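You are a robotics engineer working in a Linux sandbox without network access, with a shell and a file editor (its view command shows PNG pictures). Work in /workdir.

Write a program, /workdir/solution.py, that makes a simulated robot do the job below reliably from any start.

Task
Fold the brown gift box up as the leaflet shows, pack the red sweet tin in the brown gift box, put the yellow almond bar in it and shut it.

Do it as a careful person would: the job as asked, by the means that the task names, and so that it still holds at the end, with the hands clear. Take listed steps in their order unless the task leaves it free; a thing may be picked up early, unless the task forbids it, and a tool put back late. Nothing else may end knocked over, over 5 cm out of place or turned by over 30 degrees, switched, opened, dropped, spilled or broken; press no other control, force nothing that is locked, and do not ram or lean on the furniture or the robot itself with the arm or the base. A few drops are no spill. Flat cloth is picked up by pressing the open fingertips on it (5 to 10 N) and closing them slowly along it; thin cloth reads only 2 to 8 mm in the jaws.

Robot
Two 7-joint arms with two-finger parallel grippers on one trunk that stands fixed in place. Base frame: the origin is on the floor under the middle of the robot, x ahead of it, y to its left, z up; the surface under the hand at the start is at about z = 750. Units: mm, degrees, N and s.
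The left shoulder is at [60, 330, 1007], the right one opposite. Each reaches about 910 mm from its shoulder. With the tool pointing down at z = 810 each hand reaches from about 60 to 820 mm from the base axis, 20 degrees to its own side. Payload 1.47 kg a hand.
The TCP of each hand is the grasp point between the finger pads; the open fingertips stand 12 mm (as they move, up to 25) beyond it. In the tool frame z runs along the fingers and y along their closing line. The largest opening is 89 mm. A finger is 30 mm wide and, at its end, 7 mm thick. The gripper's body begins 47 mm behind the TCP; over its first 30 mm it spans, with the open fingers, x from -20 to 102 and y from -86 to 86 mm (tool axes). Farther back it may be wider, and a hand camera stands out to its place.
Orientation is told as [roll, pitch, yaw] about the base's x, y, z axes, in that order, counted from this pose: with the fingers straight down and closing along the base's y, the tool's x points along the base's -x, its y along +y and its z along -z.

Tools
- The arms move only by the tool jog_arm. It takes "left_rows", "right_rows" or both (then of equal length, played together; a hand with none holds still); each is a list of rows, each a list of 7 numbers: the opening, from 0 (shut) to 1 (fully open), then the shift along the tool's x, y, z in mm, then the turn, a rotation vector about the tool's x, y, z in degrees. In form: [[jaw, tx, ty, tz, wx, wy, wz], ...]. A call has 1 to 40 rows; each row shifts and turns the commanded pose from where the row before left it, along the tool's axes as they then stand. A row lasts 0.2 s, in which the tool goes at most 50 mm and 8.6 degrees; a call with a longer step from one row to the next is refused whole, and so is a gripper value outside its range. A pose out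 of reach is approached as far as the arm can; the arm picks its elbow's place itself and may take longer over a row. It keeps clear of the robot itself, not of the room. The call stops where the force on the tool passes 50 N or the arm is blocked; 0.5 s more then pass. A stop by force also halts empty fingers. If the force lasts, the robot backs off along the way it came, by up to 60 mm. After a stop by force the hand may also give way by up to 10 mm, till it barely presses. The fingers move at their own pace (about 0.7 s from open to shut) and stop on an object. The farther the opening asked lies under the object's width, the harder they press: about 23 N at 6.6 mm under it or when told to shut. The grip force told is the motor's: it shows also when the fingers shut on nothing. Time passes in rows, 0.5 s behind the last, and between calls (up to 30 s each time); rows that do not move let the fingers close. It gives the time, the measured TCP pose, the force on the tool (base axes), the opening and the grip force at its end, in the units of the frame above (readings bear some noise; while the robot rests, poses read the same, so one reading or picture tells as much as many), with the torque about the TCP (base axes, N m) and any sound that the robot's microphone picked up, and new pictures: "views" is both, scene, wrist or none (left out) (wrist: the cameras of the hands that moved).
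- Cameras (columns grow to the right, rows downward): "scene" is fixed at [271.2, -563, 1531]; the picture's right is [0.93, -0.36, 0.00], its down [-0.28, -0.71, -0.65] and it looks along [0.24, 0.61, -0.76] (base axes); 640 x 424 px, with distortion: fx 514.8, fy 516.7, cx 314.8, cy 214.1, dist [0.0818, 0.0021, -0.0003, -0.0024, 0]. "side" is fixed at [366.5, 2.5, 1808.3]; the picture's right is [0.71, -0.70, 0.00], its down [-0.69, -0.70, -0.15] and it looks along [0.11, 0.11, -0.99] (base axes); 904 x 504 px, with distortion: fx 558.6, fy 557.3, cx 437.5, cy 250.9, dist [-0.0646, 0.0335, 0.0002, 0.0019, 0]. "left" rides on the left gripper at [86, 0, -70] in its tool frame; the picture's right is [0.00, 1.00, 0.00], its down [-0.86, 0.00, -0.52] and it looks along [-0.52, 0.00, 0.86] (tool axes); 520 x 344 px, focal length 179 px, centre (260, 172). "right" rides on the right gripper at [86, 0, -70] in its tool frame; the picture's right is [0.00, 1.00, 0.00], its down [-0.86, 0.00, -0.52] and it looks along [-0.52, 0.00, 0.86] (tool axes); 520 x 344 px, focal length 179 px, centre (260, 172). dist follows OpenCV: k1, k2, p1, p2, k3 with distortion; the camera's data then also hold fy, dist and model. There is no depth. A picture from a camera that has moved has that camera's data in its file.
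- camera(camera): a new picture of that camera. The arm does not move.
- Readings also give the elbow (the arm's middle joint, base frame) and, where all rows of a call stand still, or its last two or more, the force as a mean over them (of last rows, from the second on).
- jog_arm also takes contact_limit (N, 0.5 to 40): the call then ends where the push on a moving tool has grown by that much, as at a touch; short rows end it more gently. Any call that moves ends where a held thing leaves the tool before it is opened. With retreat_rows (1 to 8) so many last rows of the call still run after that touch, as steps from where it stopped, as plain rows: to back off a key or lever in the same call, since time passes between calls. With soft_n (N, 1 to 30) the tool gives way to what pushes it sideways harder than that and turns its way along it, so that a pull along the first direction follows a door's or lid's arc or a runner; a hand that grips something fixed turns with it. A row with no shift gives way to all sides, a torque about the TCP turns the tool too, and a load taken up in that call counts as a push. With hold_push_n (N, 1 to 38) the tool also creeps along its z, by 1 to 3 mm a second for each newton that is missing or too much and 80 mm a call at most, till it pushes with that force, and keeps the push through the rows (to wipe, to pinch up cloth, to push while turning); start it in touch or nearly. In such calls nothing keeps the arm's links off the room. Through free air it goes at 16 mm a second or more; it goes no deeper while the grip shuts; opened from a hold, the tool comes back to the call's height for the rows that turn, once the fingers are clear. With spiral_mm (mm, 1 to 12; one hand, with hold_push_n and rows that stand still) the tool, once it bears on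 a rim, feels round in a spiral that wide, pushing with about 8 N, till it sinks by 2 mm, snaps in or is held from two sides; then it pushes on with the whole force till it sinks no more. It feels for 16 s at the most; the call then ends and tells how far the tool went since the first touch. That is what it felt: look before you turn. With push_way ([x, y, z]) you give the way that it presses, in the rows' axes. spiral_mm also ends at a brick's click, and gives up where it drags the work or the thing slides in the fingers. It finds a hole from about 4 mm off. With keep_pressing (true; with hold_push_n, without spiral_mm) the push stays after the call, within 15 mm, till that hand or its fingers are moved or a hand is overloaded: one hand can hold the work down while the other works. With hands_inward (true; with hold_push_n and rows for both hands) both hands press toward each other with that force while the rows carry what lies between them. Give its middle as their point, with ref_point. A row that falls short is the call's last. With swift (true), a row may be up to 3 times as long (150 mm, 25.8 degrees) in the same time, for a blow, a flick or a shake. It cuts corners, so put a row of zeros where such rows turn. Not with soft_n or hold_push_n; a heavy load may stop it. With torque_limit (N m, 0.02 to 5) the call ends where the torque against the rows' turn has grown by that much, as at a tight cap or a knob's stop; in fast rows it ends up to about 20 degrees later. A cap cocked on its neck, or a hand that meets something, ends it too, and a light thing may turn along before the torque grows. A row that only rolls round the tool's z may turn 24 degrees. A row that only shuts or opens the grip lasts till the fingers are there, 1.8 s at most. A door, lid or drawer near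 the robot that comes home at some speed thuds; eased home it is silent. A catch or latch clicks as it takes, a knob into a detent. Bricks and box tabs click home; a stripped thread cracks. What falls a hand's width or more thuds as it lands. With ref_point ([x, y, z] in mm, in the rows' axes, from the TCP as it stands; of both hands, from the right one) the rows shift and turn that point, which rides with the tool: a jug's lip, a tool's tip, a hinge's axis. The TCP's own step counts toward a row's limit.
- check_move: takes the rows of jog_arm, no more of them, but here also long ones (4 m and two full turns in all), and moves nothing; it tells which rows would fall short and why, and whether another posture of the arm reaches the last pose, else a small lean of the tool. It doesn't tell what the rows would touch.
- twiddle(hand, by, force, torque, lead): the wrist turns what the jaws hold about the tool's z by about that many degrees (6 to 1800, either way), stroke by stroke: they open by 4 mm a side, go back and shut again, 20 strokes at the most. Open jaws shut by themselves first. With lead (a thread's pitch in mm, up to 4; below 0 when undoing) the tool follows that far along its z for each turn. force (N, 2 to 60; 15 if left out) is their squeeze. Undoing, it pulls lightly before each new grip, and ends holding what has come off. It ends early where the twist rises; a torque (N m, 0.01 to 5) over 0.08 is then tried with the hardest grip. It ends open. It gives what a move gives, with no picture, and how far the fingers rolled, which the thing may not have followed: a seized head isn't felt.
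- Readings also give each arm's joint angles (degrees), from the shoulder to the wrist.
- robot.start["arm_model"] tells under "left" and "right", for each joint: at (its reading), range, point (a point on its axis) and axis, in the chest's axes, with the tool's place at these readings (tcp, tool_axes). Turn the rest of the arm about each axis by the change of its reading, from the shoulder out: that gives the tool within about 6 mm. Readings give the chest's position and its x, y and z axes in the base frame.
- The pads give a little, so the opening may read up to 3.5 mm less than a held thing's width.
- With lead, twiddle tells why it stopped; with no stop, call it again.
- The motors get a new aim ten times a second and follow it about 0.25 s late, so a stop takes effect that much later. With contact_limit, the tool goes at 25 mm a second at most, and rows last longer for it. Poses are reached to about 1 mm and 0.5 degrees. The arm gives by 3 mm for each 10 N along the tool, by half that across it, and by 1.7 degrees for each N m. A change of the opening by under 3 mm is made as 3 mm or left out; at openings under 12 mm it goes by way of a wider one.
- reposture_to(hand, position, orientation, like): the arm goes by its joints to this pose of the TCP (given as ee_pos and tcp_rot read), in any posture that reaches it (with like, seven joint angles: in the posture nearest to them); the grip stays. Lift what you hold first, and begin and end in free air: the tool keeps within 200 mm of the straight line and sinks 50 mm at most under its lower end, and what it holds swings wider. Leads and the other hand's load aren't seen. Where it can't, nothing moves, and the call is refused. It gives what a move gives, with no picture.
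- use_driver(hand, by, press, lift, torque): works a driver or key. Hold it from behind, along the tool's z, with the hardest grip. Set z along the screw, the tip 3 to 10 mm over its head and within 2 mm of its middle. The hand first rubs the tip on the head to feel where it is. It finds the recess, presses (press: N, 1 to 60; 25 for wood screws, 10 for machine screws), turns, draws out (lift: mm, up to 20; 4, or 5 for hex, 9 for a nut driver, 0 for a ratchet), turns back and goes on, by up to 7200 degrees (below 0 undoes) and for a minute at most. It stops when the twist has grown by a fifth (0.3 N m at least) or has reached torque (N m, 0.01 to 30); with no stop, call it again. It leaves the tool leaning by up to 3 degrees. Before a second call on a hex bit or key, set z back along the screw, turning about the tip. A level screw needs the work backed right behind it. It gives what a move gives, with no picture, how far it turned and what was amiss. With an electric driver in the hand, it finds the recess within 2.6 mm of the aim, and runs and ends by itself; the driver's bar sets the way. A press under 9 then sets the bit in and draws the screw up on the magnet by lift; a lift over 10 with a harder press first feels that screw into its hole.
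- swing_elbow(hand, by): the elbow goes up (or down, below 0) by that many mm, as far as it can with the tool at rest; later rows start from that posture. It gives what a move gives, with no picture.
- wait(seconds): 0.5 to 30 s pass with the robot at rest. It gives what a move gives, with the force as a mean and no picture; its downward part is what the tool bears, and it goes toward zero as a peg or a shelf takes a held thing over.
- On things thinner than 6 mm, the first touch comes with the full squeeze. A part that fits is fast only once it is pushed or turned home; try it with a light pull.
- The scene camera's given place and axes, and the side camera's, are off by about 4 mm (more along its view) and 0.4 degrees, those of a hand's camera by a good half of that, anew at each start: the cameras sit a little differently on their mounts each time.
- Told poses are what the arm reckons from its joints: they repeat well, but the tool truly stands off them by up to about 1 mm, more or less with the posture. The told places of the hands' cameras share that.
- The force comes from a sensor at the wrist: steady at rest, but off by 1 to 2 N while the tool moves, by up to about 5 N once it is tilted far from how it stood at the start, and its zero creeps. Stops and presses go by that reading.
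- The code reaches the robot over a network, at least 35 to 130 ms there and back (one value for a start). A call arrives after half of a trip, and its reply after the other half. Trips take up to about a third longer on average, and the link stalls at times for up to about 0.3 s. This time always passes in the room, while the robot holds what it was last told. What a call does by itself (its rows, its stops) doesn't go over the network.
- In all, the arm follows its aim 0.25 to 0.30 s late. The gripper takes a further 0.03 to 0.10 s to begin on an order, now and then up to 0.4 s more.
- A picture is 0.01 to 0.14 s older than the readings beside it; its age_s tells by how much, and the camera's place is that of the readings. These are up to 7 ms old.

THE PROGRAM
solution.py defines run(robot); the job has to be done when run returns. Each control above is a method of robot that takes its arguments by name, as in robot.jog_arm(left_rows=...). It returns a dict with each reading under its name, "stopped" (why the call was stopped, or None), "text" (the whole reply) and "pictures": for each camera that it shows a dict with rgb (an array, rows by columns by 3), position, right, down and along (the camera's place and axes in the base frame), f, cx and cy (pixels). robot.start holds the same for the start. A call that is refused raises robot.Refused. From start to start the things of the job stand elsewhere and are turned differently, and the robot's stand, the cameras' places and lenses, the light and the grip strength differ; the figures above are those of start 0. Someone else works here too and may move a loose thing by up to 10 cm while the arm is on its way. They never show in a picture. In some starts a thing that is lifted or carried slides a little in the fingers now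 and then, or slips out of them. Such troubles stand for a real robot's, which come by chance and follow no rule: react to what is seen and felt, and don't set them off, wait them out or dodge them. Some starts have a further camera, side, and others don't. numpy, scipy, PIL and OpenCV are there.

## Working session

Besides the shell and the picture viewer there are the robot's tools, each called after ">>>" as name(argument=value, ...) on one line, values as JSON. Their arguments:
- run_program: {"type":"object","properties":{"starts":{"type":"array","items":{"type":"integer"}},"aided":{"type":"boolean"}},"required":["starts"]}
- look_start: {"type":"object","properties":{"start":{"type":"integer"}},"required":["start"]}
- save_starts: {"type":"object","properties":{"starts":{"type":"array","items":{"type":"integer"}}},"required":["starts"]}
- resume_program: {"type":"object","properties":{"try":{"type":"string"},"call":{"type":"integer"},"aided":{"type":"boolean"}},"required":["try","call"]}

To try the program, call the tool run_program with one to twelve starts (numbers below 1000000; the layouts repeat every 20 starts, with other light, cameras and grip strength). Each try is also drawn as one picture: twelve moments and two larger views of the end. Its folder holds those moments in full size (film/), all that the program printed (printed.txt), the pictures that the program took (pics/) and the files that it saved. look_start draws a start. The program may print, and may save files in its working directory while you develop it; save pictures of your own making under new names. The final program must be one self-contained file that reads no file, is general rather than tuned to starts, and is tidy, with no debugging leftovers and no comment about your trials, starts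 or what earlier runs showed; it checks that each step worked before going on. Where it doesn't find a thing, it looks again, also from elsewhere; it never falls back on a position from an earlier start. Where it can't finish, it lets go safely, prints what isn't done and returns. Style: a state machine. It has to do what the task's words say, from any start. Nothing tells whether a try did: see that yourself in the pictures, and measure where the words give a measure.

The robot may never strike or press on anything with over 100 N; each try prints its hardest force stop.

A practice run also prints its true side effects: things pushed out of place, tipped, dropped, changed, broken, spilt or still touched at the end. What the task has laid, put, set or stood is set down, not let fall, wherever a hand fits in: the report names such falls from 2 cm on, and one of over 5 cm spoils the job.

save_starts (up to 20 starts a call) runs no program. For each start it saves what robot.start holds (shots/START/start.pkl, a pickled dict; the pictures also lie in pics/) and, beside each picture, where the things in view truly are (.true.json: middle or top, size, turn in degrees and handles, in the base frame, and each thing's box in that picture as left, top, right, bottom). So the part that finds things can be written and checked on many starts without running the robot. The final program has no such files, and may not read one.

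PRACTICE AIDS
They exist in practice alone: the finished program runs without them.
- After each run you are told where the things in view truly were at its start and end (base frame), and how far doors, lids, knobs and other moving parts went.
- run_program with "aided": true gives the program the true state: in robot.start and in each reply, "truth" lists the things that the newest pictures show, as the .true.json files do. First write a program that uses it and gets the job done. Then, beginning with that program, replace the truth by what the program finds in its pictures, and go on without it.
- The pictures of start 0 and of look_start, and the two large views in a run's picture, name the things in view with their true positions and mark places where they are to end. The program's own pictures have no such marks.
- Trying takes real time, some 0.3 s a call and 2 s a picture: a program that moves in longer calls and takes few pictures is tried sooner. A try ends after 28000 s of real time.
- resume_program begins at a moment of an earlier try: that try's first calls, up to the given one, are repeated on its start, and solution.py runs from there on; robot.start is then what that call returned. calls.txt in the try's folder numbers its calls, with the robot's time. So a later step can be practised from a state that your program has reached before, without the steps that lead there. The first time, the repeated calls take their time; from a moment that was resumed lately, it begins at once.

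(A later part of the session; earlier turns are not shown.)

```bash
cd /workdir; cat src/d_job.py
```

```text
# ---------------------------------------------------------------- poses
# Each is given in the frame of the hand's own side of the box.

EDGE_OF_TIP = (16, 0)


def parked(side, yaw, opening=0):
    """Clear of the box, with room for the camera to swing round."""
    return side.pose((-30, 290, 170), (0, 10), yaw, opening)


def front_grip(side, opening=0, up=0, roll=0, out=0, wall=90):
    """Holding the front wall from above; `out` draws the fingers back along themselves."""
    pose = side.pose((-64 - opening / 6, 30 + out * sin(30), 35 + up + out * cos(30)), (0, 30 + roll), 270, opening)
    return side.swung(pose, (-64, 0, 1.5), 0, wall - 90, 0)


def flap_pose(side, crease, flat, inward, angle, radius, lean, yaw):
    """The closed fingertips against the outer face of a flap that is folded by this angle."""
    along = cos(angle) * flat + sin(angle) * inward
    outward = sin(angle) * flat - cos(angle) * inward
    normal = attitude(side.pose((0, 0, 0), lean, yaw)).T @ side.axes @ outward
    spot = -np.clip(normal[:2] * 3, -1, 1) * (16, 7 * side.side)
    return side.pose(crease + radius * along + 1.5 * outward, lean, yaw, 0, spot)


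def straddle(side, inner, outer):
    """The fingertips at two places (Y, Z) on either side of a side wall."""
    span = vec(*outer) - inner
    lean = math.degrees(math.atan2(-span[1], span[0]))
    return side.pose((-3, *(inner + span / 2)), (0, lean), 0, np.hypot(*span))


# ---------------------------------------------------------------- the job

class Job:
    POSTURE = [60, -25, -30, 118, -12, 82, -142]

    def __init__(self, robot):
        self.arms, self.eyes = Arms(robot), Eyes(robot)
        self.angles, self.box, self.edge, self.side = {}, None, None, 1

    def sides(self):
        near = self.box.toward(self.side)
        return near, near.opposite

    def look(self, tag='', **kw):
        self.box = self.eyes.box(tag, angles=self.angles, **kw)
        return self.sides()

    def yaw_in(self, side):
        return (self.arms.aim[side.hand][5] - side.yaw) * side.side

    def straighten(self, side):
        """Bring an arm whose joints have wound up back to its usual posture. Tells whether it had to."""
        arms, joints = self.arms, self.arms.reading[side.hand + '_joint angles']
        if joints[5] > 0 and joints[0] < 145 and joints[2] > -140:
            return False
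        log('   straighten', side.hand, joints)
        pose = parked(side, self.yaw_in(side), arms.aim[side.hand][6])
        arms.go(side, pose, side.moved(pose, 0, 60, 130))
        self.reposture(side.hand, side.point(-30, 350, 330))
        return True

    def reposture(self, hand, position):
        self.arms.call('reposture_to', hand=hand, position=list(position), orientation=[0, 0, 0], like=self.POSTURE)
        self.arms.aim[hand][5] = 0
        self.arms.aim[hand] = self.arms.measured(hand)

    def by_parking(self, side, yaw, opening=0):
        self.straighten(side)
        return [parked(side, self.yaw_in(side), opening), parked(side, yaw, opening)]

    def get_ready(self):
        arms = self.arms
        for hand, s in SIDE.items():
            if arms.reading[hand + '_joint angles'][6] > 0:
                self.reposture(hand, (400, 220 * s, 1080))
        self.edge = self.eyes.edge()
        self.look('start')

    def pull_to_edge(self):
        """Push the blank by its side flaps until its front wall stands out over the table's edge."""
        arms, goal = self.arms, Frame(self.edge + 88, self.box.origin[1], 0)

        def behind(frame, hand, x, z):
            pose = frame.toward(SIDE[hand]).pose((x, 195, z), (-10, 0), 0, 0, EDGE_OF_TIP)
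            pose[5] = 0
            return pose

        arms.fly({hand: [behind(self.box, hand, 60, 110)] for hand in SIDE}, rest=1)
        self.look('hover')
        arms.fly({hand: [behind(self.box, hand, 76, 25)] for hand in SIDE}, rest=1)
        arms.move({hand: [behind(self.box, hand, 76, 3)] for hand in SIDE})
        arms.move({hand: [arms.aim[hand]] for hand in SIDE}, rest=2, hold_push_n=3)
        ways = {hand: [np.r_[behind(goal, hand, 60, 0)[:2], arms.aim[hand][2:]]] for hand in SIDE}
        arms.move(ways, step=14, hold_push_n=3)
        arms.move({hand: [shifted(arms.aim[hand], (6, 0, 10)), shifted(arms.aim[hand], (6, 0, 45))] for hand in SIDE})
        self.side = -1 if goal.origin[1] > 0 else 1
        self.look('pushed')

    def bear_down(self, side, end, spot, goal, force):
        """Lean on an over-folded wall, which gives way slowly, until it is down to the goal angle."""
        last = 0
        for _ in range(15):
            self.arms.press(side, force, (-0.3 * end, 0, -0.95), rest=3)
            x, _, z = self.arms.fingertip(side, spot)
            radius = math.hypot(64 - end * x, z - 1.5)
            angle = 180 - math.degrees(math.asin((z - 1.5) / radius) - math.asin(1.5 / radius))
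            log(f'   bear {angle:.1f} r={radius:.0f}')
            if angle > goal or goal - 4 < angle < last + 0.3:
                return
            last = angle
        raise Trouble('a wall would not fold over')

    def raise_front(self):
        arms, (near, far) = self.arms, self.sides()
        hold = far.pose((25, 40, 3), (20, 0), 180, 71, EDGE_OF_TIP)

        def hook(x, z, lean=35):
            return near.pose((x, 45, z), (-lean, 0), 180, 0, EDGE_OF_TIP)

        def arc(angle, radius=50, lean=35):
            return hook(-64 - radius * cos(angle) - 1.5 * sin(angle), 1.5 + radius * sin(angle) - 1.5 * cos(angle), lean)

        arms.fly({near.hand: [near.pose((-20, 220, 150), yaw=90), near.pose((-110, 200, 150), (-15, 0), 180)],
                  far.hand: [far.pose((40, 150, 110), (5, 0), 90, 71), far.moved(hold, 0, 0, 60), far.moved(hold, 0, 0, 20)]}, rest=1)
        arms.go(far, far.moved(hold, 0, 0, 2))
        arms.press(far, 26, rest=3)
        arms.fly({near.hand: [hook(-150, 60), hook(-140, 5), hook(-135, -25)]})
        arms.go(near, hook(-112, -25), hook(-112, 10), *map(arc, (30, 50, 70, 90, 105, 120)), arc(135, 52, 30), arc(146, 52, 20))
        hand_line(arms, near, 'front')
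        self.bear_down(near, -1, EDGE_OF_TIP, 147, 15)
        arms.go(near, arc(125, 56))
        arms.go(near, arc(105, 56), arc(85, 56), near.moved(arc(65, 56), 0, 0, 20), near.moved(arc(65, 56), 0, 60, 80))
        self.angles['front'] = 75
        arms.back_off(far, 0, 0, 40)
        self.look('front done')

    def raise_back(self):
        arms, (near, far) = self.arms, self.sides()

        def grip(z, opening=0, roll=0):
            return far.pose((-64 - 3 * (opening > 0), 20, z), (0, roll), 90, opening)

        def under_wing(angle, y=113, behind=None):
            behind = angle / 4.5 if behind is None else behind
            radius = np.interp(angle, (25, 45), (135, 155))
            at = (64 + radius * cos(angle) + behind * sin(angle), y, radius * sin(angle) - behind * cos(angle))
            return near.pose(at, (0, 65), 90, 0, EDGE_OF_TIP)

        def on_wall(angle, radius=52, y=50, lean=(18, 20)):
            at = (64 + radius * cos(angle) + 1.5 * sin(angle), y, 1.5 + radius * sin(angle) - 1.5 * cos(angle))
            return near.pose(at, lean, 90, 0, (0, 7))

        arms.fly({near.hand: [near.pose((-60, 230, 150), (0, 10), 150), near.pose((150, 220, 120), (0, 40), 90), under_wing(25, 190, 0)],
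                  far.hand: [far.pose((0, 40, 110), (5, 0), 140, 71), grip(90, 53), grip(35, 53)]}, rest=1)
        arms.go(far, grip(35))
        arms.fly({near.hand: [under_wing(17, 190, 0)], far.hand: [grip(115, 0, 10)]}, rest=1)
        arms.go(near, under_wing(17, behind=0))
        arms.go(far, grip(35))
        arms.go(far, grip(35, 44))
        hold = far.pose((-15, 25, 3), opening=FULL_OPENING)
        arms.fly({far.hand: [grip(100, 44), far.moved(hold, 0, 0, 90), far.moved(hold, 0, 0, 30)]})
        arms.go(far, far.moved(hold, 0, 0, 2))
        arms.press(far, 30, rest=3)
        arms.go(near, *map(under_wing, (28, 40, 52, 64, 76, 88, 100, 85, 70, 55, 40)))
        self.angles['back'] = 38

        hold = far.pose((0, 200, 3), (0, 45), 90, FULL_OPENING, (-16, 0))
        arms.back_off(far, 0, 0, 70)
        arms.fly({far.hand: [far.pose((-10, 190, 80), (0, 20), 20, FULL_OPENING), far.moved(hold, 0, 0, 20)]}, rest=1)
        arms.go(far, far.moved(hold, 0, 0, 2))
        arms.press(far, 30, rest=3)
        near, far = self.look('half back')
        down_the_lid = [on_wall(105, 120, 100, (22, 50)), on_wall(112, 90, 75, (25, 35)), on_wall(120)]
        arms.go(near, *map(under_wing, (52, 64, 76, 88, 100)), *down_the_lid)
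        arms.go(near, on_wall(135, 55, lean=(12, 12)), on_wall(150, 55, lean=(12, 12)), step=10)
        self.bear_down(near, 1, (0, 7), 159, 33)
        arms.wait(1)
        arms.go(near, on_wall(125))
        self.angles['back'] = 93
        self.angles['wing', near.side] = 8
        arms.fly({near.hand: down_the_lid[1::-1] + [under_wing(95), under_wing(80), under_wing(78, 210)]})
        arms.back_off(far, 0, 0, 60)
        self.side = -self.side
        self.look('back done')

    def take_front_wall(self, far, near_way):
        """The far hand takes hold of the front wall, while the near one goes its way."""
        self.arms.fly({far.opposite.hand: near_way,
                       far.hand: self.by_parking(far, 270, 70) + [front_grip(far, 70, out=130), front_grip(far, 70)]}, rest=1)
        self.arms.go(far, front_grip(far, 35), front_grip(far), rest=3)
        hand_line(self.arms, far, 'grip')
        self.angles['front'] = 90

    def leave_front_wall(self, far):
        self.arms.go(far, front_grip(far, 30))
        self.arms.go(far, front_grip(far, 30, out=60), front_grip(far, 30, out=130))

    def fold_ears(self):
        arms, (near, far) = self.arms, self.sides()

        def ear(end, angle, wall=90):
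            up, inward = vec(end * cos(wall), 0, sin(wall)), vec(-end * sin(wall), 0, cos(wall))
            late = np.interp(angle * end, (0, 70), (0, 1))
            radius = np.interp(angle, (60, 90, 105, 125, 160), (40, 30, 22, 23, 36))
            lean = np.interp(angle, (80, 130), (55, 45)) if end > 0 else 47
            return flap_pose(near, vec(64 * end, 94.5, 1.5) + 23 * up, vec(0, 1, 0), inward, angle, radius,
                             (-18 * late, lean), 13 * late)

        def behind(end, x, y=0, z=0):
            return near.moved(ear(end, 0), end * x, y, z)

        self.take_front_wall(far, self.by_parking(near, 0) + [behind(-1, 30, 110, 60)])
        room = min(self.edge + 145, 470) - self.box.origin[0]
        if room > 10:
            self.mock_box = self.box.origin[0] + room, self.box.origin[1]
            arms.go(far, shifted(front_grip(far, up=2), (room, 0, 0)), shifted(front_grip(far), (room, 0, 0)), step=20)
        near, far = self.look('held')
        arms.fly({near.hand: [behind(-1, 30, 60, 20)]})
        arms.go(near, behind(-1, 25), *[ear(-1, a) for a in (*range(0, 141, 20), 155, 168)], rest=2)
        self.angles['front ear', near.side] = 88
        truth_line()
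        arms.go(near, *[ear(-1, a) for a in (140, 120, 100, 80, 60)])
        arms.fly({near.hand: [near.moved(ear(-1, 60), 0, 70, 40), behind(1, 0, 100, 50), behind(1, 70, 90, 30), behind(1, 70, 40, 5)]})
        arms.go(near, behind(1, 65, -18), behind(1, 30, -10), *[ear(1, a) for a in range(0, 121, 20)], ear(1, 140), ear(1, 152), ear(1, 163), rest=8)
        truth_line()
        self.angles['back ear', near.side] = 82
        arms.go(near, *[ear(1, a) for a in (140, 120, 100, 80, 55)], near.moved(ear(1, 55), 0, 70, 25))
        self.look('ears')

    def change_hands(self):
        near, far = self.sides()
        self.leave_front_wall(far)
        self.side = -self.side
        self.look('changed')

    def raise_side(self, take=False):
        arms, (near, far) = self.arms, self.sides()

        def under(y, z, lean=60, yaw=90, x=-25):
            return near.pose((x, y, z), (0, lean), yaw, 0, (16 * sin(yaw), -7 * cos(yaw)))

        def arc(angle, *how):
            return under(97.7 + 112 * cos(angle) + 1.5 * sin(angle), 1.5 + 112 * sin(angle) - 1.5 * cos(angle), *how)

        if take:
            self.take_front_wall(far, self.by_parking(near, 90) + [under(265, 60)])
        else:
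            self.straighten(near)
            arms.fly({near.hand: [under(250, 110, 50, 45), under(265, 60)]})
        arms.go(far, front_grip(far, up=33, roll=12), rest=1)
        arms.go(near, under(250, 52), under(205, 50))
        arms.go(far, front_grip(far, up=1, wall=90 if take else 80))
        arms.press(far, 12)
        near, far = self.look('flap down')
        arms.go(near, arc(40), arc(55, 55, 80), arc(70, 50, 45), arc(85, 45, 10, -15), arc(97, 45, 0, -10))
        self.angles['outer', near.side] = 90
        arms.go(far, front_grip(far, wall=90 if take else 88)); truth_line('raised')

    def roll_side(self):
        arms, (near, far) = self.arms, self.sides()
        places = ((84, 112, 84.1, 111.9), (80, 111, 95, 98), (77, 110, 108, 84), (74, 108, 118, 71), (65, 101, 112, 66), (59, 93, 108, 61),
                  (55, 83, 104, 57), (54, 72, 101, 52), (54, 64, 100, 48), (53, 54, 100, 43), (53, 45, 100, 38),
                  (56, 35, 100, 31), (62, 25, 100, 25), (67, 19, 100, 19), (72, 15, 100, 15))
        arms.go(near, *[straddle(near, p[:2], p[2:]) for p in places], step=5, swing=4)
        self.angles['top', near.side] = self.angles['inner', near.side] = 90
        self.look('dip')

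    def seat_side(self):
        """Squeeze the rolled wall, then press its top with the palm until its tabs click into the floor."""
        arms, (near, far) = self.arms, self.sides()

        def astride(z, opening, x=-3, lean=0):
            return near.pose((x, 94.5, z), (-lean, 0), 0, opening)

        def jaws(opening):
            arms.go(near, shifted(arms.aim[near.hand], opening=opening), rest=1)

        clicks = arms.clicks
        for height in (19, 21, 23, 23, 23):
            gap = max(10, arms.opening(near.hand) - 8)
            arms.go(near, shifted(straddle(near, (99.2 - gap, height), (99.2, height)), opening=0), rest=3)
            hand_line(arms, near, 'squeeze'); truth_line()
            if arms.opening(near.hand) < 12:
                break
        else:
            raise Trouble('a side wall would not roll in')
        arms.go(near, astride(20, 14), astride(20, 14), astride(28, 14, 20, 33))
        arms.press(near, 8)
        for force in (26, 30, 34):
            if arms.clicks < clicks + 2:
                jaws(0)
                arms.press(near, force, rest=4)
                jaws(14)
                hand_line(arms, near, 'seat'); truth_line()
        arms.back_off(near, 0, 0, 4)
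        arms.press(near, 24, rest=4)
        hand_line(arms, near, 'again'); truth_line()
        arms.go(near, astride(40, 24, 10, 25), astride(90, 24, -10, 15))
        self.look('seated')
        if arms.clicks < clicks + 2:
            raise Trouble('a side wall did not click home')

    def fold_lid_flaps(self):
        arms, (near, far) = self.arms, self.sides()

        def on_lid(opening, out=0):
            return near.pose((64, 68 + out * sin(55), 148 + out * cos(55)), (0, 55), 90, opening)

        def tuck(angle):
            return flap_pose(far, vec(64, -25, 189), vec(0, 0, 1), vec(-1, 0, 0), angle, 45, (0, 25), 0)

        def wing(side, angle, out=0):
            clear = 1.5 + 3.5 * abs(cos(angle))
            at = (64 - 35 * sin(angle) + clear * cos(angle), 87 + 35 * cos(angle) + clear * sin(angle) + out, 145 + out / 2)
            return side.pose(at, (0, 60), 90, 44, (16, 25.5))

        def on_wing(side, opening, out=0):
            return side.pose((61, 57 + out, 145 + out / 2), (0, 60), 90, opening, (16, 0))

        def crease_wing(side):
            arms.go(side, *[wing(side, a) for a in range(-45, 136, 15)], step=20)
            arms.go(side, on_wing(side, 25), on_wing(side, 0), rest=3)
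            self.angles['wing', side.side] = 168
            hand_line(arms, side, 'wing'); truth_line()

        self.leave_front_wall(far)
        near, far = self.look('flaps')
        arms.fly({near.hand: [near.pose((-20, 150, 150), (-10, 10), 0, 24), parked(near, 45, 44), on_lid(44, 150), on_lid(44, 20)],
                  far.hand: self.by_parking(far, 0) + [far.moved(tuck(-30), 0, 200, 70), far.moved(tuck(-30), 0, 0, 50)]})
        arms.go(near, on_lid(44), on_lid(0), rest=3)
        hand_line(arms, near, 'lid')
        arms.go(far, *map(tuck, (-30, 0, 25, 50, 70, 90, 110, TUCK)), rest=2)
        truth_line()
        self.angles['tuck'] = 63
        arms.go(far, *map(tuck, (100, 75, 50)))
        arms.fly({far.hand: [far.moved(tuck(50), 0, 60, 50), far.pose((60, 190, 260), (0, 35), 45, 44), wing(far, -45, 90), wing(far, -45, 20)]})
        self.look('tuck')
        crease_wing(far)
        arms.go(near, on_lid(44), rest=1)
        arms.fly({near.hand: [on_lid(44, 100), wing(near, -45, 70), wing(near, -45, 20)]})
        crease_wing(near)
        arms.wait(3)
        truth_line()
        arms.move({side.hand: [on_wing(side, 44), on_wing(side, 44), on_wing(side, 44, 40)] for side in (near, far)})
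        self.angles['wing', 1] = self.angles['wing', -1] = 95
        arms.fly({side.hand: [on_wing(side, 44, 100), parked(side, 90, 44)] for side in (near, far)})
        self.look('flaps done')

    def pack(self, name, s, width, place):
        arms, side, item = self.arms, self.box.toward(s), self.eyes.thing(name)
        yaw = item.yaw + 180 * round((90 * s - item.yaw) / 180)
        item = Frame(*item.origin[:2], yaw, s)

        def holding(frame, x, y, z, opening=0):
            return shifted(frame.pose((x - 10, y, z + 10), (-15, 0), 0, width), opening=opening)

        wide = width + 26
        arms.fly({side.hand: [holding(item, 0, 0, 110, wide)]}, rest=1)
        self.look('over ' + name, cams=(side.hand,))
        item = self.eyes.thing(name)
        item = Frame(*item.origin[:2], item.yaw + 180 * round((90 * s - item.yaw) / 180), s)
        arms.go(side, holding(item, 0, 0, 35, wide), rest=1)
        self.look('at ' + name, cams=(side.hand,))
        arms.go(side, holding(item, 0, 0, 0, wide), contact_limit=8)
        arms.go(side, holding(item, 0, 0, 0))
        hand_line(arms, side, 'grasp')
        arms.go(side, holding(item, 0, 0, 100), holding(side, -90, 200, 100), holding(side, -70, place[1], 95),
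                holding(side, place[0] - 10, place[1], 75))
        self.look('holding ' + name); log('   ', side.local(TRUTH[name]['centre']), TRUTH[name]['yaw'], TRUTH[name].get('tilt')); hand_line(arms, side, 'holding')
        arms.go(side, holding(side, place[0] - 6, place[1], 55), holding(side, *place, 12), step=25)
        arms.go(side, holding(side, *place, -1), contact_limit=4)
        hand_line(arms, side, 'placed')
        arms.go(side, shifted(arms.aim[side.hand], opening=width + 7))
        if s > 0:
            def pusher(y, z):
                return side.pose((place[0] - 4, y, z), (-15, 0), 0, 0, (0, 7))
            arms.go(side, holding(side, *place, 25, width + 7), holding(side, place[0], 0, 28, 0), pusher(-22, 36), pusher(-22, 16))
            arms.go(side, pusher(17, 16), step=12)
            arms.go(side, pusher(5, 20), side.moved(pusher(5, 20), -20, 0, 40), side.moved(pusher(5, 20), -70, 0, 75))
        else:
            arms.go(side, holding(side, *place, 25, width + 7), holding(side, -60, place[1], 90, width + 7))
        arms.fly({side.hand: [side.pose((-80, 150, 130), (-10, 5)), parked(side, 0)]})
        self.look('packed'); log('   ', TRUTH[name]['centre'], TRUTH[name]['yaw'], side.local(TRUTH[name]['centre']))

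    def shut(self):
        self.side = 1 if self.box.origin[1] > 0 else -1
        arms, (near, far) = self.arms, self.sides()

        def faces(lid, tuck):
            """Points (X, Z) on the outside of the lid and of the tuck flap, near the crease between them."""
            crease = vec(64, 64.5) + 124.5 * vec(-sin(lid), cos(lid))
            return (crease + 26 * vec(sin(lid), -cos(lid)) + 1.5 * vec(cos(lid), sin(lid)),
                    crease + 33 * vec(-sin(lid + tuck), cos(lid + tuck)) + 1.5 * vec(cos(lid + tuck), sin(lid + tuck)))

        def corner(lid, tuck):
            rear, front = faces(lid, tuck)
            lean, opening = math.degrees(math.atan2(*(rear - front)[::-1])), np.hypot(*(rear - front))
            return near.pose((front[0], 0, front[1]), (min(-8, -lean), 0), 90, opening, (0, opening / 2))

        def on_lid(lid, lean, opening=40):
            rear = faces(lid, 90)[0]
            return near.pose((rear[0], 0, rear[1]), (lean, 0), 90, opening, (0, -opening / 2))

        hold = far.pose((-20, 94, 66), (0, 58), 0, 0, (0, 7))
        start = corner(0, 45)
        arms.fly({far.hand: [far.moved(hold, 0, 80, 50), far.moved(hold, 0, 0, 15)],
                  near.hand: [near.pose((-30, 180, 265), (-10, 0), 60, 50), near.moved(start, -5, 0, 35), near.moved(start, 0, 0, 15)]}, rest=1)
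        arms.go(far, hold)
        arms.press(far, 25)
        arms.go(near, *[corner(*a) for a in ((5, 70), (15, 85), (28, 98), (42, 106), (55, 112), (62, 114), (69, 114))], step=20)
        self.angles.update(lid=69, tuck=114)
        hand_line(arms, near, 'corner'); truth_line()
        arms.go(near, on_lid(70, -20), on_lid(72, 0))
        self.angles.update(lid=70, tuck=102)
        arms.go(far, far.moved(arms.measured(far.hand), 0, 0, 8), far.moved(arms.measured(far.hand), 0, 50, 30))
        self.look('in')
        arms.go(near, on_lid(80, 10), on_lid(89, 10), step=12); hand_line(arms, near, 'down'); truth_line()
        arms.press(near, 10, rest=4); hand_line(arms, near, 'pressed'); truth_line()
        self.angles.update(lid=90, tuck=90)
        arms.back_off(near, 0, 0, 60)
        arms.fly({near.hand: [parked(near, 90, 40)], far.hand: [parked(far, 0)]})
        arms.wait(3); self.look('shut')
TUCK = 125
```

```bash
cd /workdir; cat src/c_truth.py src/x_debug.py src/r_run.py src/dv.sh src/vtest.py; cat /tmp/edge.py
```

```text
CENTRES = [[467.0, 54.0], [523.0, 21.0], [531.0, -23.0], [572.0, -99.0], [516.0, -102.0], [483.0, 132.0], [464.0, 4.0], [520.0, -35.0], [567.0, 109.0], [524.0, 8.0], [515.0, 51.0], [474.0, 49.0], [478.0, -35.0], [469.0, 12.0], [521.0, 21.0], [563.0, -23.0], [577.0, 106.0], [563.0, 0.0], [520.0, 6.0], [482.0, 25.0]]
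EDGES = [300,349,348,396,342,303,302,351,397,350,330,300,298,294,348,406,395,398,346,300]
class Eyes:
    def __init__(s, robot): s.robot = robot
    def layout(s):
        c = TRUTH['brown gift box']['centre']
        return int(np.argmin([math.hypot(c[0] - a, c[1] - b) for a, b in CENTRES]))
    def edge(s): return EDGES[s.layout()]
    def box(s, tag='', cams=('scene', 'left', 'right'), angles=None):
        pics = {}
        for c in cams:
            rep = s.robot.camera(camera=c); pics[c] = rep['pictures'][c]
        if cams and 'rgb' in pics[c]:
            import pickle
            s.count = getattr(s, 'count', 0) + 1
            pickle.dump(dict(tag=tag, pics=pics, truth=dict(TRUTH), n=s.robot.n, angles=dict(angles or {}), reading={k: v for k, v in rep.items() if k.startswith(('left_', 'right_'))}), open(f'look{s.count:02d}.pkl', 'wb'))
        truth_line(tag)
        t = TRUTH['brown gift box']; return Frame(*t['centre'][:2], t['yaw'] + 90)
    def thing(s, name):
        t = TRUTH[name]; return Frame(*t['centre'][:2], t['yaw'])

np.set_printoptions(precision=1, suppress=True, linewidth=200)
_LOG = open('log.txt', 'w')
def log(*a):
    _LOG.write(' '.join(str(x) for x in a) + '\n'); _LOG.flush()
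TRUTH = {}
_J = open('joints.txt', 'w')
class Spy:
    def __init__(s, robot):
        s.r = robot; s.start = robot.start; s.Refused = robot.Refused; s.n = 0; s.t = 0; s.note(robot.start)
    def note(s, rep):
        for t in (rep.get('truth') or []) if not isinstance(rep.get('truth'), dict) else rep['truth'].get('things', []):
            if t['name'] != 'lid': TRUTH[t['name'].replace('brown gift box ', '')] = dict(t, n=s.n)
        s.t = rep.get('clock', s.t)
    def __getattr__(s, name):
        def f(**kw):
            rep = getattr(s.r, name)(**kw); s.n += 1; s.note(rep); SPY[0] = s
            text = rep.get('text', '')
            if 'left_joint angles' in rep: _J.write(f"{s.n} {name} t={s.t} L {np.round(rep['left_joint angles']).astype(int)} {np.round(rep['left_ee_pos'])} R {np.round(rep['right_joint angles']).astype(int)} {np.round(rep['right_ee_pos'])}\n"); _J.flush()
            odd = [l[:200] for l in text.split('\n') if 'out of reach' in l or 'sound' in l.lower() or 'heard' in l or 'click' in l]
            if rep.get('stopped') or odd: log(f'  [{s.n}] t={s.t}', str(rep.get('stopped') or '')[11:70], odd or '')
            return rep
        return f
SPY = [None]
def truth_line(tag=''):
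    if 'brown gift box' not in TRUTH: return
    b = TRUTH['brown gift box']; s = SPY[0]
    short = lambda k: k.replace('left ', 'L').replace('right ', 'R').replace(' wall', '').replace('wall ', '').replace('front ', 'f').replace('back ', 'b').replace('lid ', '').replace(' flap', '')
    log(f'  ANG {tag} n={s and s.n} t={s and s.t}', ' '.join(short(k) + '=' + str(round(t['now'])) + ('' if s is None or s.n - t['n'] < 3 else '?') for k, t in sorted(TRUTH.items()) if 'now' in t and abs(t['now']) > 1.5), [round(v) for v in b['centre']], b['yaw'] + 90, b['tilt'])
def hand_line(arms, frame, tag):
    h = frame.hand
    log(f'  [{SPY[0] and SPY[0].n}] {tag} {h[0]} err={(arms.measured(h) - arms.aim[h])[:3]} F={frame.axes.T @ arms.force(h)} w={arms.opening(h)}')


STAGES = ['get_ready', 'pull_to_edge', 'raise_front', 'raise_back', 'fold_ears', 'change_hands', 'fold_ears', 'raise_side', 'roll_side', 'seat_side', 'change_hands', 'raise_side(True)', 'roll_side', 'seat_side',
          'fold_lid_flaps', 'pack("red sweet tin", 1, 56, (8, 16))', 'pack("yellow almond bar", -1, 44, (2, 23))', 'shut']
FIRST, LAST = 0, 99
def run(robot):
    job = Job(Spy(robot))
    if FIRST:
        job.side = RESUME_SIDE; job.edge = EDGES[LAYOUT]
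        for h, (yaw, opening) in RESUME.items():
            job.arms.aim[h][5] = yaw * SIDE[h]; job.arms.aim[h][6] = opening; job.arms.aim[h] = job.arms.measured(h)
        job.look('resumed', cams=('scene', 'left', 'right'))
    try:
        for k, stage in enumerate(STAGES):
            if FIRST <= k <= LAST:
                log('--', k, stage); eval('job.' + stage + ('' if '(' in stage else '()'))
    except Trouble as e:
        log('TROUBLE', e)
    if job.box: job.look('end')
#!/bin/bash
# dv.sh [python overrides]: aided dev build
cd /workdir/src && cat a_geo.py b_arms.py x_debug.py c_truth.py d_job.py r_run.py > ../solution.py && echo "$1" >> ../solution.py && python3 -m py_compile ../solution.py && echo built
"""offline vision test: vtest.py RUN [starts] [tagregex]"""
import sys, pickle, glob, re, time, os
exec(open('/workdir/src/a_geo.py').read()); exec(open('/workdir/src/c_vis.py').read())
np.set_printoptions(precision=1, suppress=True, linewidth=200)
NAMES = {'front wall': 'front', 'back wall': 'back', 'lid': 'lid', 'tuck flap': 'tuck'}
for w, s in (('left', 1), ('right', -1)):
    NAMES.update({f'{w} front ear': ('front ear', s), f'{w} back ear': ('back ear', s), f'{w} lid wing': ('wing', s), f'{w} outer wall': ('outer', s), f'{w} wall top': ('top', s), f'{w} inner wall': ('inner', s)})
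def truth(L):
    b = L['truth']['brown gift box']
    return Frame(*b['centre'][:2], b['yaw'] + 90), {v: L['truth'][k]['now'] for k, v in NAMES.items() if k in L['truth']}
def pix(view, P):
    H, W = view.hue.shape; g = np.mgrid[:H, :W].astype(float); return np.c_[view.sample(g[1], P), view.sample(g[0], P)]
def draw(shape, fit, view, k=2):
    im = cv2.resize(np.ascontiguousarray(view.picture['rgb'][..., ::-1]), None, fx=k, fy=k)
    P, N, px, e = outline_errors(shape, shape.placed(fit.frame, fit.angles), view, view.paint(shape.hues), 4)
    for (u, v), x in zip(pix(view, P), e):
        if u == u: cv2.circle(im, (int((u + .5) * k), int((v + .5) * k)), 2, (255, 0, 0) if x != x else (0, 255, 0) if abs(x) < 2 else (0, 0, 255), -1)
    return cv2.resize(im, (624, 413), interpolation=cv2.INTER_AREA)
def sheet(ims, n=3):
    while len(ims) % n: ims.append(ims[0] * 0)
    cv2.imwrite('/workdir/w/fit.png', np.vstack([np.hstack(ims[i:i + n]) for i in range(0, len(ims), n)]))
if __name__ == '__main__':
    ims = []; rows = {}
    for n in sys.argv[2].split(','):
        white = {}; mounts = Mounts()
        for f in sorted(glob.glob(f'/workdir/runs/{sys.argv[1]}_start{n}/look*.pkl')):
            L = pickle.load(open(f, 'rb')); F, A = truth(L)
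            views = [View(c, p, white.get(c)) for c, p in L['pics'].items()]
            for v in views: white[v.camera] = v.white
            if len(sys.argv) > 3 and not re.search(sys.argv[3], L['tag']): continue
            rng = np.random.default_rng(0); angles = dict(L['angles']); flat = L['tag'] in ('start', 'hover', 'pushed')
            loose = {k: 1 if flat or k[0] in ('outer', 'top', 'inner') else 10 for k in PANELS if k != 'floor'}
            for k in A:
                if k[0] in ('back ear', 'outer', 'top', 'inner') and k not in angles: angles[k] = A[k]
            t = time.time(); fit = Fit(BOX, views, Frame(*(F.origin[:2] + rng.normal(0, 4, 2)), F.yaw + 1.5), angles, loose, mounts)
            if os.environ.get('KEEP') and fit.share > .6: mounts = fit.mounts
            err = np.r_[fit.frame.origin[:2] - F.origin[:2], fit.frame.yaw - F.yaw]
            rows.setdefault(f[-6:-4] + L['tag'], []).append(np.r_[err, fit.share, fit.matched])
            if os.environ.get('V'):
                print(n, f[-6:-4], L['tag'], err, f'{fit.matched}/{fit.expected}', np.array([fit.doubt[k] for k in ('x', 'y', 'yaw')]), ' '.join(f"{k if isinstance(k, str) else k[0][:7] + '+-'[k[1] < 0]}:{fit.angles[k]:.0f}/{A[k]:.0f}~{fit.doubt[k]:.0f}" for k in A if abs(fit.angles[k] - A[k]) > 4), f'{time.time() - t:.1f}s')
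                ims += [draw(BOX, fit, v) for v in views if v.on_hand]
    if ims: sheet(ims[:12])
    for k, r in rows.items():
        r = np.array(r); print(f'{k:26s} mean', r[:, :3].mean(0), 'sd', r[:, :3].std(0), 'max', np.abs(r[:, :3]).max(0), 'share %.2f/%.2f n %d' % (r[:, 3].mean(), r[:, 3].min(), r[:, 4].min()))
import pickle,json,math,sys,numpy as np,cv2
sys.path.insert(0,'dev'); from rect import project
res={}
out=[]
for s in range(20):
    st=pickle.load(open(f'shots/{s}/start.pkl','rb'))
    T={t['name']:t for t in json.load(open(f'shots/{s}/pics/000_side.true.json'))['things']}
    b=T['brown gift box']; c=b['centre']
    ys,xs=np.meshgrid(np.arange(-450,451,2.),np.arange(-330,-90,1.))
    P=np.stack([c[0]+xs,c[1]+ys,0*xs+750.],-1)
    pic=st['pictures']['side']; uv=project(pic,P).astype(np.float32)-.5
    v=cv2.remap(pic['rgb'],uv[...,0],uv[...,1],cv2.INTER_LINEAR)
    L=np.log(cv2.GaussianBlur(v.astype(np.float32)[...,2],(0,0),1.5)+20); G=np.clip(np.gradient(L,axis=0),-.03,.03)
    best=(-1,)
    for a in np.arange(-14,14,.25):
        for o in range(-215,-120):
            r=np.round(o+330+ys[0]*math.tan(math.radians(a))).astype(int); ok=(r>=0)&(r<240)
            sc=G[r[ok],np.nonzero(ok)[0]].sum()
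            if sc>best[0]: best=(sc,a,o)
    print(s,c[:2],b['yaw']+90,'edge dx',best[2],'yaw',-best[1],'score',round(best[0],1)); res[(int(c[0]),int(c[1]))]=(c[0]+best[2],c[1],-best[1])
print(res)
pic=pickle.load(open('shots/0/start.pkl','rb'))['pictures']['side']
for u,v in ((205,243),(400,504)):
    d=np.array(pic['along'])+np.array(pic['right'])*(u-pic['cx'])/pic['f']+np.array(pic['down'])*(v-pic['cy'])/pic['f']; print(np.array(pic['position'])+d*(740-pic['position'][2])/d[2])
```

```bash
cd /workdir/src; nproc; time python3 vtest.py 036 0,1,2,3,4,5,6,7,8,15; echo; time KEEP=1 python3 vtest.py 036 0,1,2,3,4,5,6,7,8,15
```

```text
2
01start                    mean [ 1.1  0.1 -0.1] sd [2.2 2.  0.2] max [5.4 3.5 0.4] share 0.94/0.83 n 719
02hover                    mean [-0.2  0.1 -0. ] sd [1.6 1.6 0.3] max [3.4 2.9 0.4] share 0.84/0.74 n 474
03pushed                   mean [-0.6  0.2 -0.1] sd [1.4 1.5 0.3] max [3.6 2.7 0.6] share 0.79/0.69 n 401
04front done               mean [-0.1 -0.1  0. ] sd [0.7 1.5 0.3] max [1.4 2.4 0.5] share 0.81/0.66 n 441
05half back                mean [0. 0. 0.] sd [1.1 1.1 0.3] max [2.3 1.9 0.5] share 0.76/0.61 n 315
06back done                mean [ 0.2  0.2 -0.1] sd [1.2 1.1 0.2] max [2.8 2.4 0.4] share 0.75/0.59 n 425
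07held                     mean [1.  0.4 0. ] sd [1.1 2.3 0.2] max [2.7 4.  0.4] share 0.78/0.67 n 595
08ears                     mean [-0.4  0.4  0.1] sd [1.1 1.9 0.2] max [1.9 3.2 0.4] share 0.76/0.71 n 481
09changed                  mean [-0.2  0.3  0.1] sd [1.2 1.5 0.2] max [1.8 2.6 0.5] share 0.85/0.76 n 628
10held                     mean [-0.   0.4 -0.1] sd [1.4 1.7 0.3] max [2.7 3.  0.7] share 0.82/0.76 n 553
11ears                     mean [-1.1  0.5  0. ] sd [1.4 1.5 0.3] max [3.7 3.  0.5] share 0.82/0.77 n 458
12flap down                mean [-0.8  0.3 -0. ] sd [1.5 0.9 0.3] max [3.6 2.1 0.6] share 0.84/0.73 n 417
13dip                      mean [-0.9 -0.2  0.2] sd [1.1 3.3 0.3] max [2.3 5.8 0.6] share 0.57/0.24 n 127
14seated                   mean [-0.3  0.2  0.1] sd [1.5 2.8 0.2] max [3.1 4.4 0.6] share 0.62/0.37 n 241
15changed                  mean [-0.5 -0.2  0.1] sd [1.7 2.  0.3] max [3.9 3.6 0.5] share 0.72/0.53 n 455
16flap down                mean [ 0.   0.4 -0. ] sd [1.  1.5 0.4] max [1.2 2.6 0.7] share 0.75/0.63 n 406
17dip                      mean [-0.3  0.2  0.1] sd [1.  2.6 0.2] max [1.6 4.8 0.4] share 0.52/0.24 n 159
18seated                   mean [-0.1  0.1  0.1] sd [1.1 1.8 0.2] max [2.  3.  0.4] share 0.60/0.33 n 265
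19flaps                    mean [-0.2  0.1  0. ] sd [1.2 1.4 0.3] max [1.8 2.4 0.5] share 0.69/0.47 n 460
20tuck                     mean [ 0.6  0.1 -0. ] sd [1.9 1.5 0.5] max [3.9 2.7 1.1] share 0.71/0.59 n 557
21flaps done               mean [-0.1  4.6  0.2] sd [ 2.5 11.8  1.1] max [ 4.4 27.4  2.3] share 0.34/0.00 n 0
22over red sweet tin       mean [ 0.5 -0.5  1.5] sd [0. 0. 0.] max [0.5 0.5 1.5] share 0.00/0.00 n 0
23at red sweet tin         mean [ 0.5 -0.5  1.5] sd [0. 0. 0.] max [0.5 0.5 1.5] share 0.00/0.00 n 0
24holding red sweet tin    mean [-0.8  0.6 -0.2] sd [1.6 2.7 0.2] max [3.8 4.3 0.6] share 0.65/0.34 n 227
25end                      mean [-10.1  25.3   1.4] sd [0. 0. 0.] max [10.1 25.3  1.4] share 0.43/0.43 n 318
25packed                   mean [-0.2  0.1 -0.1] sd [1.8 1.7 0.2] max [3.2 3.4 0.4] share 0.63/0.43 n 328
26over yellow almond bar   mean [ 0.5 -0.5  1.5] sd [0. 0. 0.] max [0.5 0.5 1.5] share 0.00/0.00 n 0
27at yellow almond bar     mean [ 0.5 -0.5  1.5] sd [0. 0. 0.] max [0.5 0.5 1.5] share 0.00/0.00 n 0
28holding yellow almond bar mean [-0.8  0.7  0.1] sd [1.3 2.3 0.7] max [2.6 5.4 1.5] share 0.57/0.00 n 0
29packed                   mean [-0.4 -0.1 -0.1] sd [1.1 0.8 0.7] max [2.  1.3 1.5] share 0.59/0.00 n 0
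30in                       mean [-1.   0.2 -0.3] sd [1.5 1.4 0.1] max [3.5 2.6 0.5] share 0.84/0.79 n 756
31shut                     mean [-1.4 -1.3 -0.2] sd [0.9 0.3 0.2] max [2.1 1.7 0.5] share 0.61/0.46 n 425
32end                      mean [-1.5 -1.3 -0.3] sd [0.9 0.3 0.2] max [2.1 1.6 0.5] share 0.61/0.46 n 424
24end                      mean [-0.7  9.7  0.6] sd [ 1.1 11.4  0.5] max [ 1.8 21.1  1.1] share 0.25/0.16 n 93
30end                      mean [-0.7  0.3  1.1] sd [1.2 0.8 0.4] max [1.9 1.2 1.5] share 0.14/0.00 n 0
10end                      mean [ 1.1 -1.4 -0.2] sd [0. 0. 0.] max [1.1 1.4 0.2] share 0.71/0.71 n 441

01start                    mean [ 1.1  0.1 -0.1] sd [2.2 2.  0.2] max [5.4 3.5 0.4] share 0.94/0.83 n 719
02hover                    mean [-0.1  0.  -0. ] sd [1.6 1.6 0.3] max [3.5 2.8 0.5] share 0.83/0.74 n 470
03pushed                   mean [-0.6  0.  -0. ] sd [1.4 1.4 0.3] max [3.3 2.5 0.5] share 0.79/0.69 n 399
04front done               mean [-0.2 -0.   0.1] sd [0.7 0.8 0.3] max [1.5 1.8 0.5] share 0.81/0.65 n 435
05half back                mean [-0.8 -0.6  0. ] sd [0.5 0.8 0.4] max [1.7 1.8 0.5] share 0.76/0.61 n 316
06back done                mean [-0.6 -0.7 -0.1] sd [0.6 0.9 0.2] max [1.9 2.4 0.3] share 0.75/0.58 n 427
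07held                     mean [ 1.  -0.7  0. ] sd [1.1 0.4 0.2] max [2.2 1.4 0.4] share 0.78/0.68 n 594
08ears                     mean [-0.2 -0.7  0.1] sd [0.7 0.6 0.2] max [1.5 1.5 0.4] share 0.77/0.68 n 483
09changed                  mean [-0.  -0.7  0.1] sd [0.6 0.7 0.2] max [1.1 1.6 0.5] share 0.85/0.77 n 630
10held                     mean [ 0.5 -0.6 -0.1] sd [0.8 0.8 0.3] max [1.5 1.8 0.7] share 0.83/0.76 n 558
11ears                     mean [-0.4 -0.5 -0. ] sd [0.7 0.9 0.3] max [1.7 1.7 0.6] share 0.81/0.76 n 463
12flap down                mean [-0.3 -0.4 -0. ] sd [0.7 1.1 0.3] max [1.3 2.4 0.5] share 0.84/0.71 n 407
13dip                      mean [-0.2 -1.6  0.1] sd [0.6 2.  0.3] max [1.3 4.3 0.5] share 0.56/0.25 n 133
14seated                   mean [ 0.2 -1.2  0.1] sd [0.7 1.2 0.2] max [1.  2.9 0.3] share 0.62/0.37 n 248
15changed                  mean [ 0.1 -1.1  0.1] sd [0.8 0.8 0.3] max [1.6 2.4 0.5] share 0.72/0.52 n 444
16flap down                mean [-0.2 -0.7 -0.2] sd [0.6 1.  0.3] max [1.3 2.  0.5] share 0.74/0.65 n 407
17dip                      mean [-0.1 -1.  -0. ] sd [0.8 1.9 0.2] max [1.6 4.1 0.5] share 0.51/0.25 n 173
18seated                   mean [ 0.1 -0.6 -0.1] sd [0.8 1.4 0.2] max [1.5 2.9 0.4] share 0.60/0.32 n 256
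19flaps                    mean [ 0.1 -0.7  0. ] sd [0.6 1.1 0.3] max [1.2 2.3 0.4] share 0.69/0.48 n 484
20tuck                     mean [-0.4 -1.1 -0. ] sd [0.7 1.8 0.5] max [1.9 3.7 1.2] share 0.70/0.53 n 510
21flaps done               mean [-0.5  5.9  0.5] sd [ 1.9 12.1  0.7] max [ 4.6 29.2  1.5] share 0.33/0.00 n 0
22over red sweet tin       mean [ 0.5 -0.5  1.5] sd [0. 0. 0.] max [0.5 0.5 1.5] share 0.00/0.00 n 0
23at red sweet tin         mean [ 0.5 -0.5  1.5] sd [0. 0. 0.] max [0.5 0.5 1.5] share 0.00/0.00 n 0
24holding red sweet tin    mean [-0.3 -0.2 -0.1] sd [0.5 1.1 0.3] max [0.9 1.9 0.7] share 0.63/0.34 n 227
25end                      mean [-4.9 27.1 -1.1] sd [0. 0. 0.] max [ 4.9 27.1  1.1] share 0.39/0.39 n 288
25packed                   mean [-0.2 -0.5  0. ] sd [0.6 1.2 0.3] max [1.2 2.6 0.6] share 0.63/0.44 n 329
26over yellow almond bar   mean [ 0.5 -0.5  1.5] sd [0. 0. 0.] max [0.5 0.5 1.5] share 0.00/0.00 n 0
27at yellow almond bar     mean [ 0.5 -0.5  1.5] sd [0. 0. 0.] max [0.5 0.5 1.5] share 0.00/0.00 n 0
28holding yellow almond bar mean [-0.4 -0.5  0.1] sd [0.6 1.5 0.7] max [1.4 2.7 1.5] share 0.56/0.00 n 0
29packed                   mean [-0.1 -1.1  0. ] sd [0.5 0.5 0.7] max [0.6 1.8 1.5] share 0.59/0.00 n 0
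30in                       mean [-0.4 -1.3 -0.4] sd [0.7 1.2 0.2] max [1.3 3.2 0.6] share 0.85/0.81 n 765
31shut                     mean [-0.8 -1.  -0.2] sd [0.7 0.6 0.2] max [1.9 1.9 0.5] share 0.61/0.46 n 423
32end                      mean [-0.8 -1.  -0.2] sd [0.7 0.6 0.2] max [1.9 1.8 0.5] share 0.61/0.46 n 419
24end                      mean [-0.1 10.4  0.6] sd [ 1.  11.6  0.6] max [ 1.1 21.9  1.2] share 0.23/0.14 n 81
30end                      mean [0.3 1.5 1.1] sd [0.2 2.  0.4] max [0.5 3.4 1.5] share 0.12/0.00 n 0
10end                      mean [-0.2  0.6 -0.2] sd [0. 0. 0.] max [0.2 0.6 0.2] share 0.71/0.71 n 441
real	0m52.592s
user	0m50.051s
sys	0m0.673s

real	0m50.481s
user	0m49.559s
sys	0m0.260s
```

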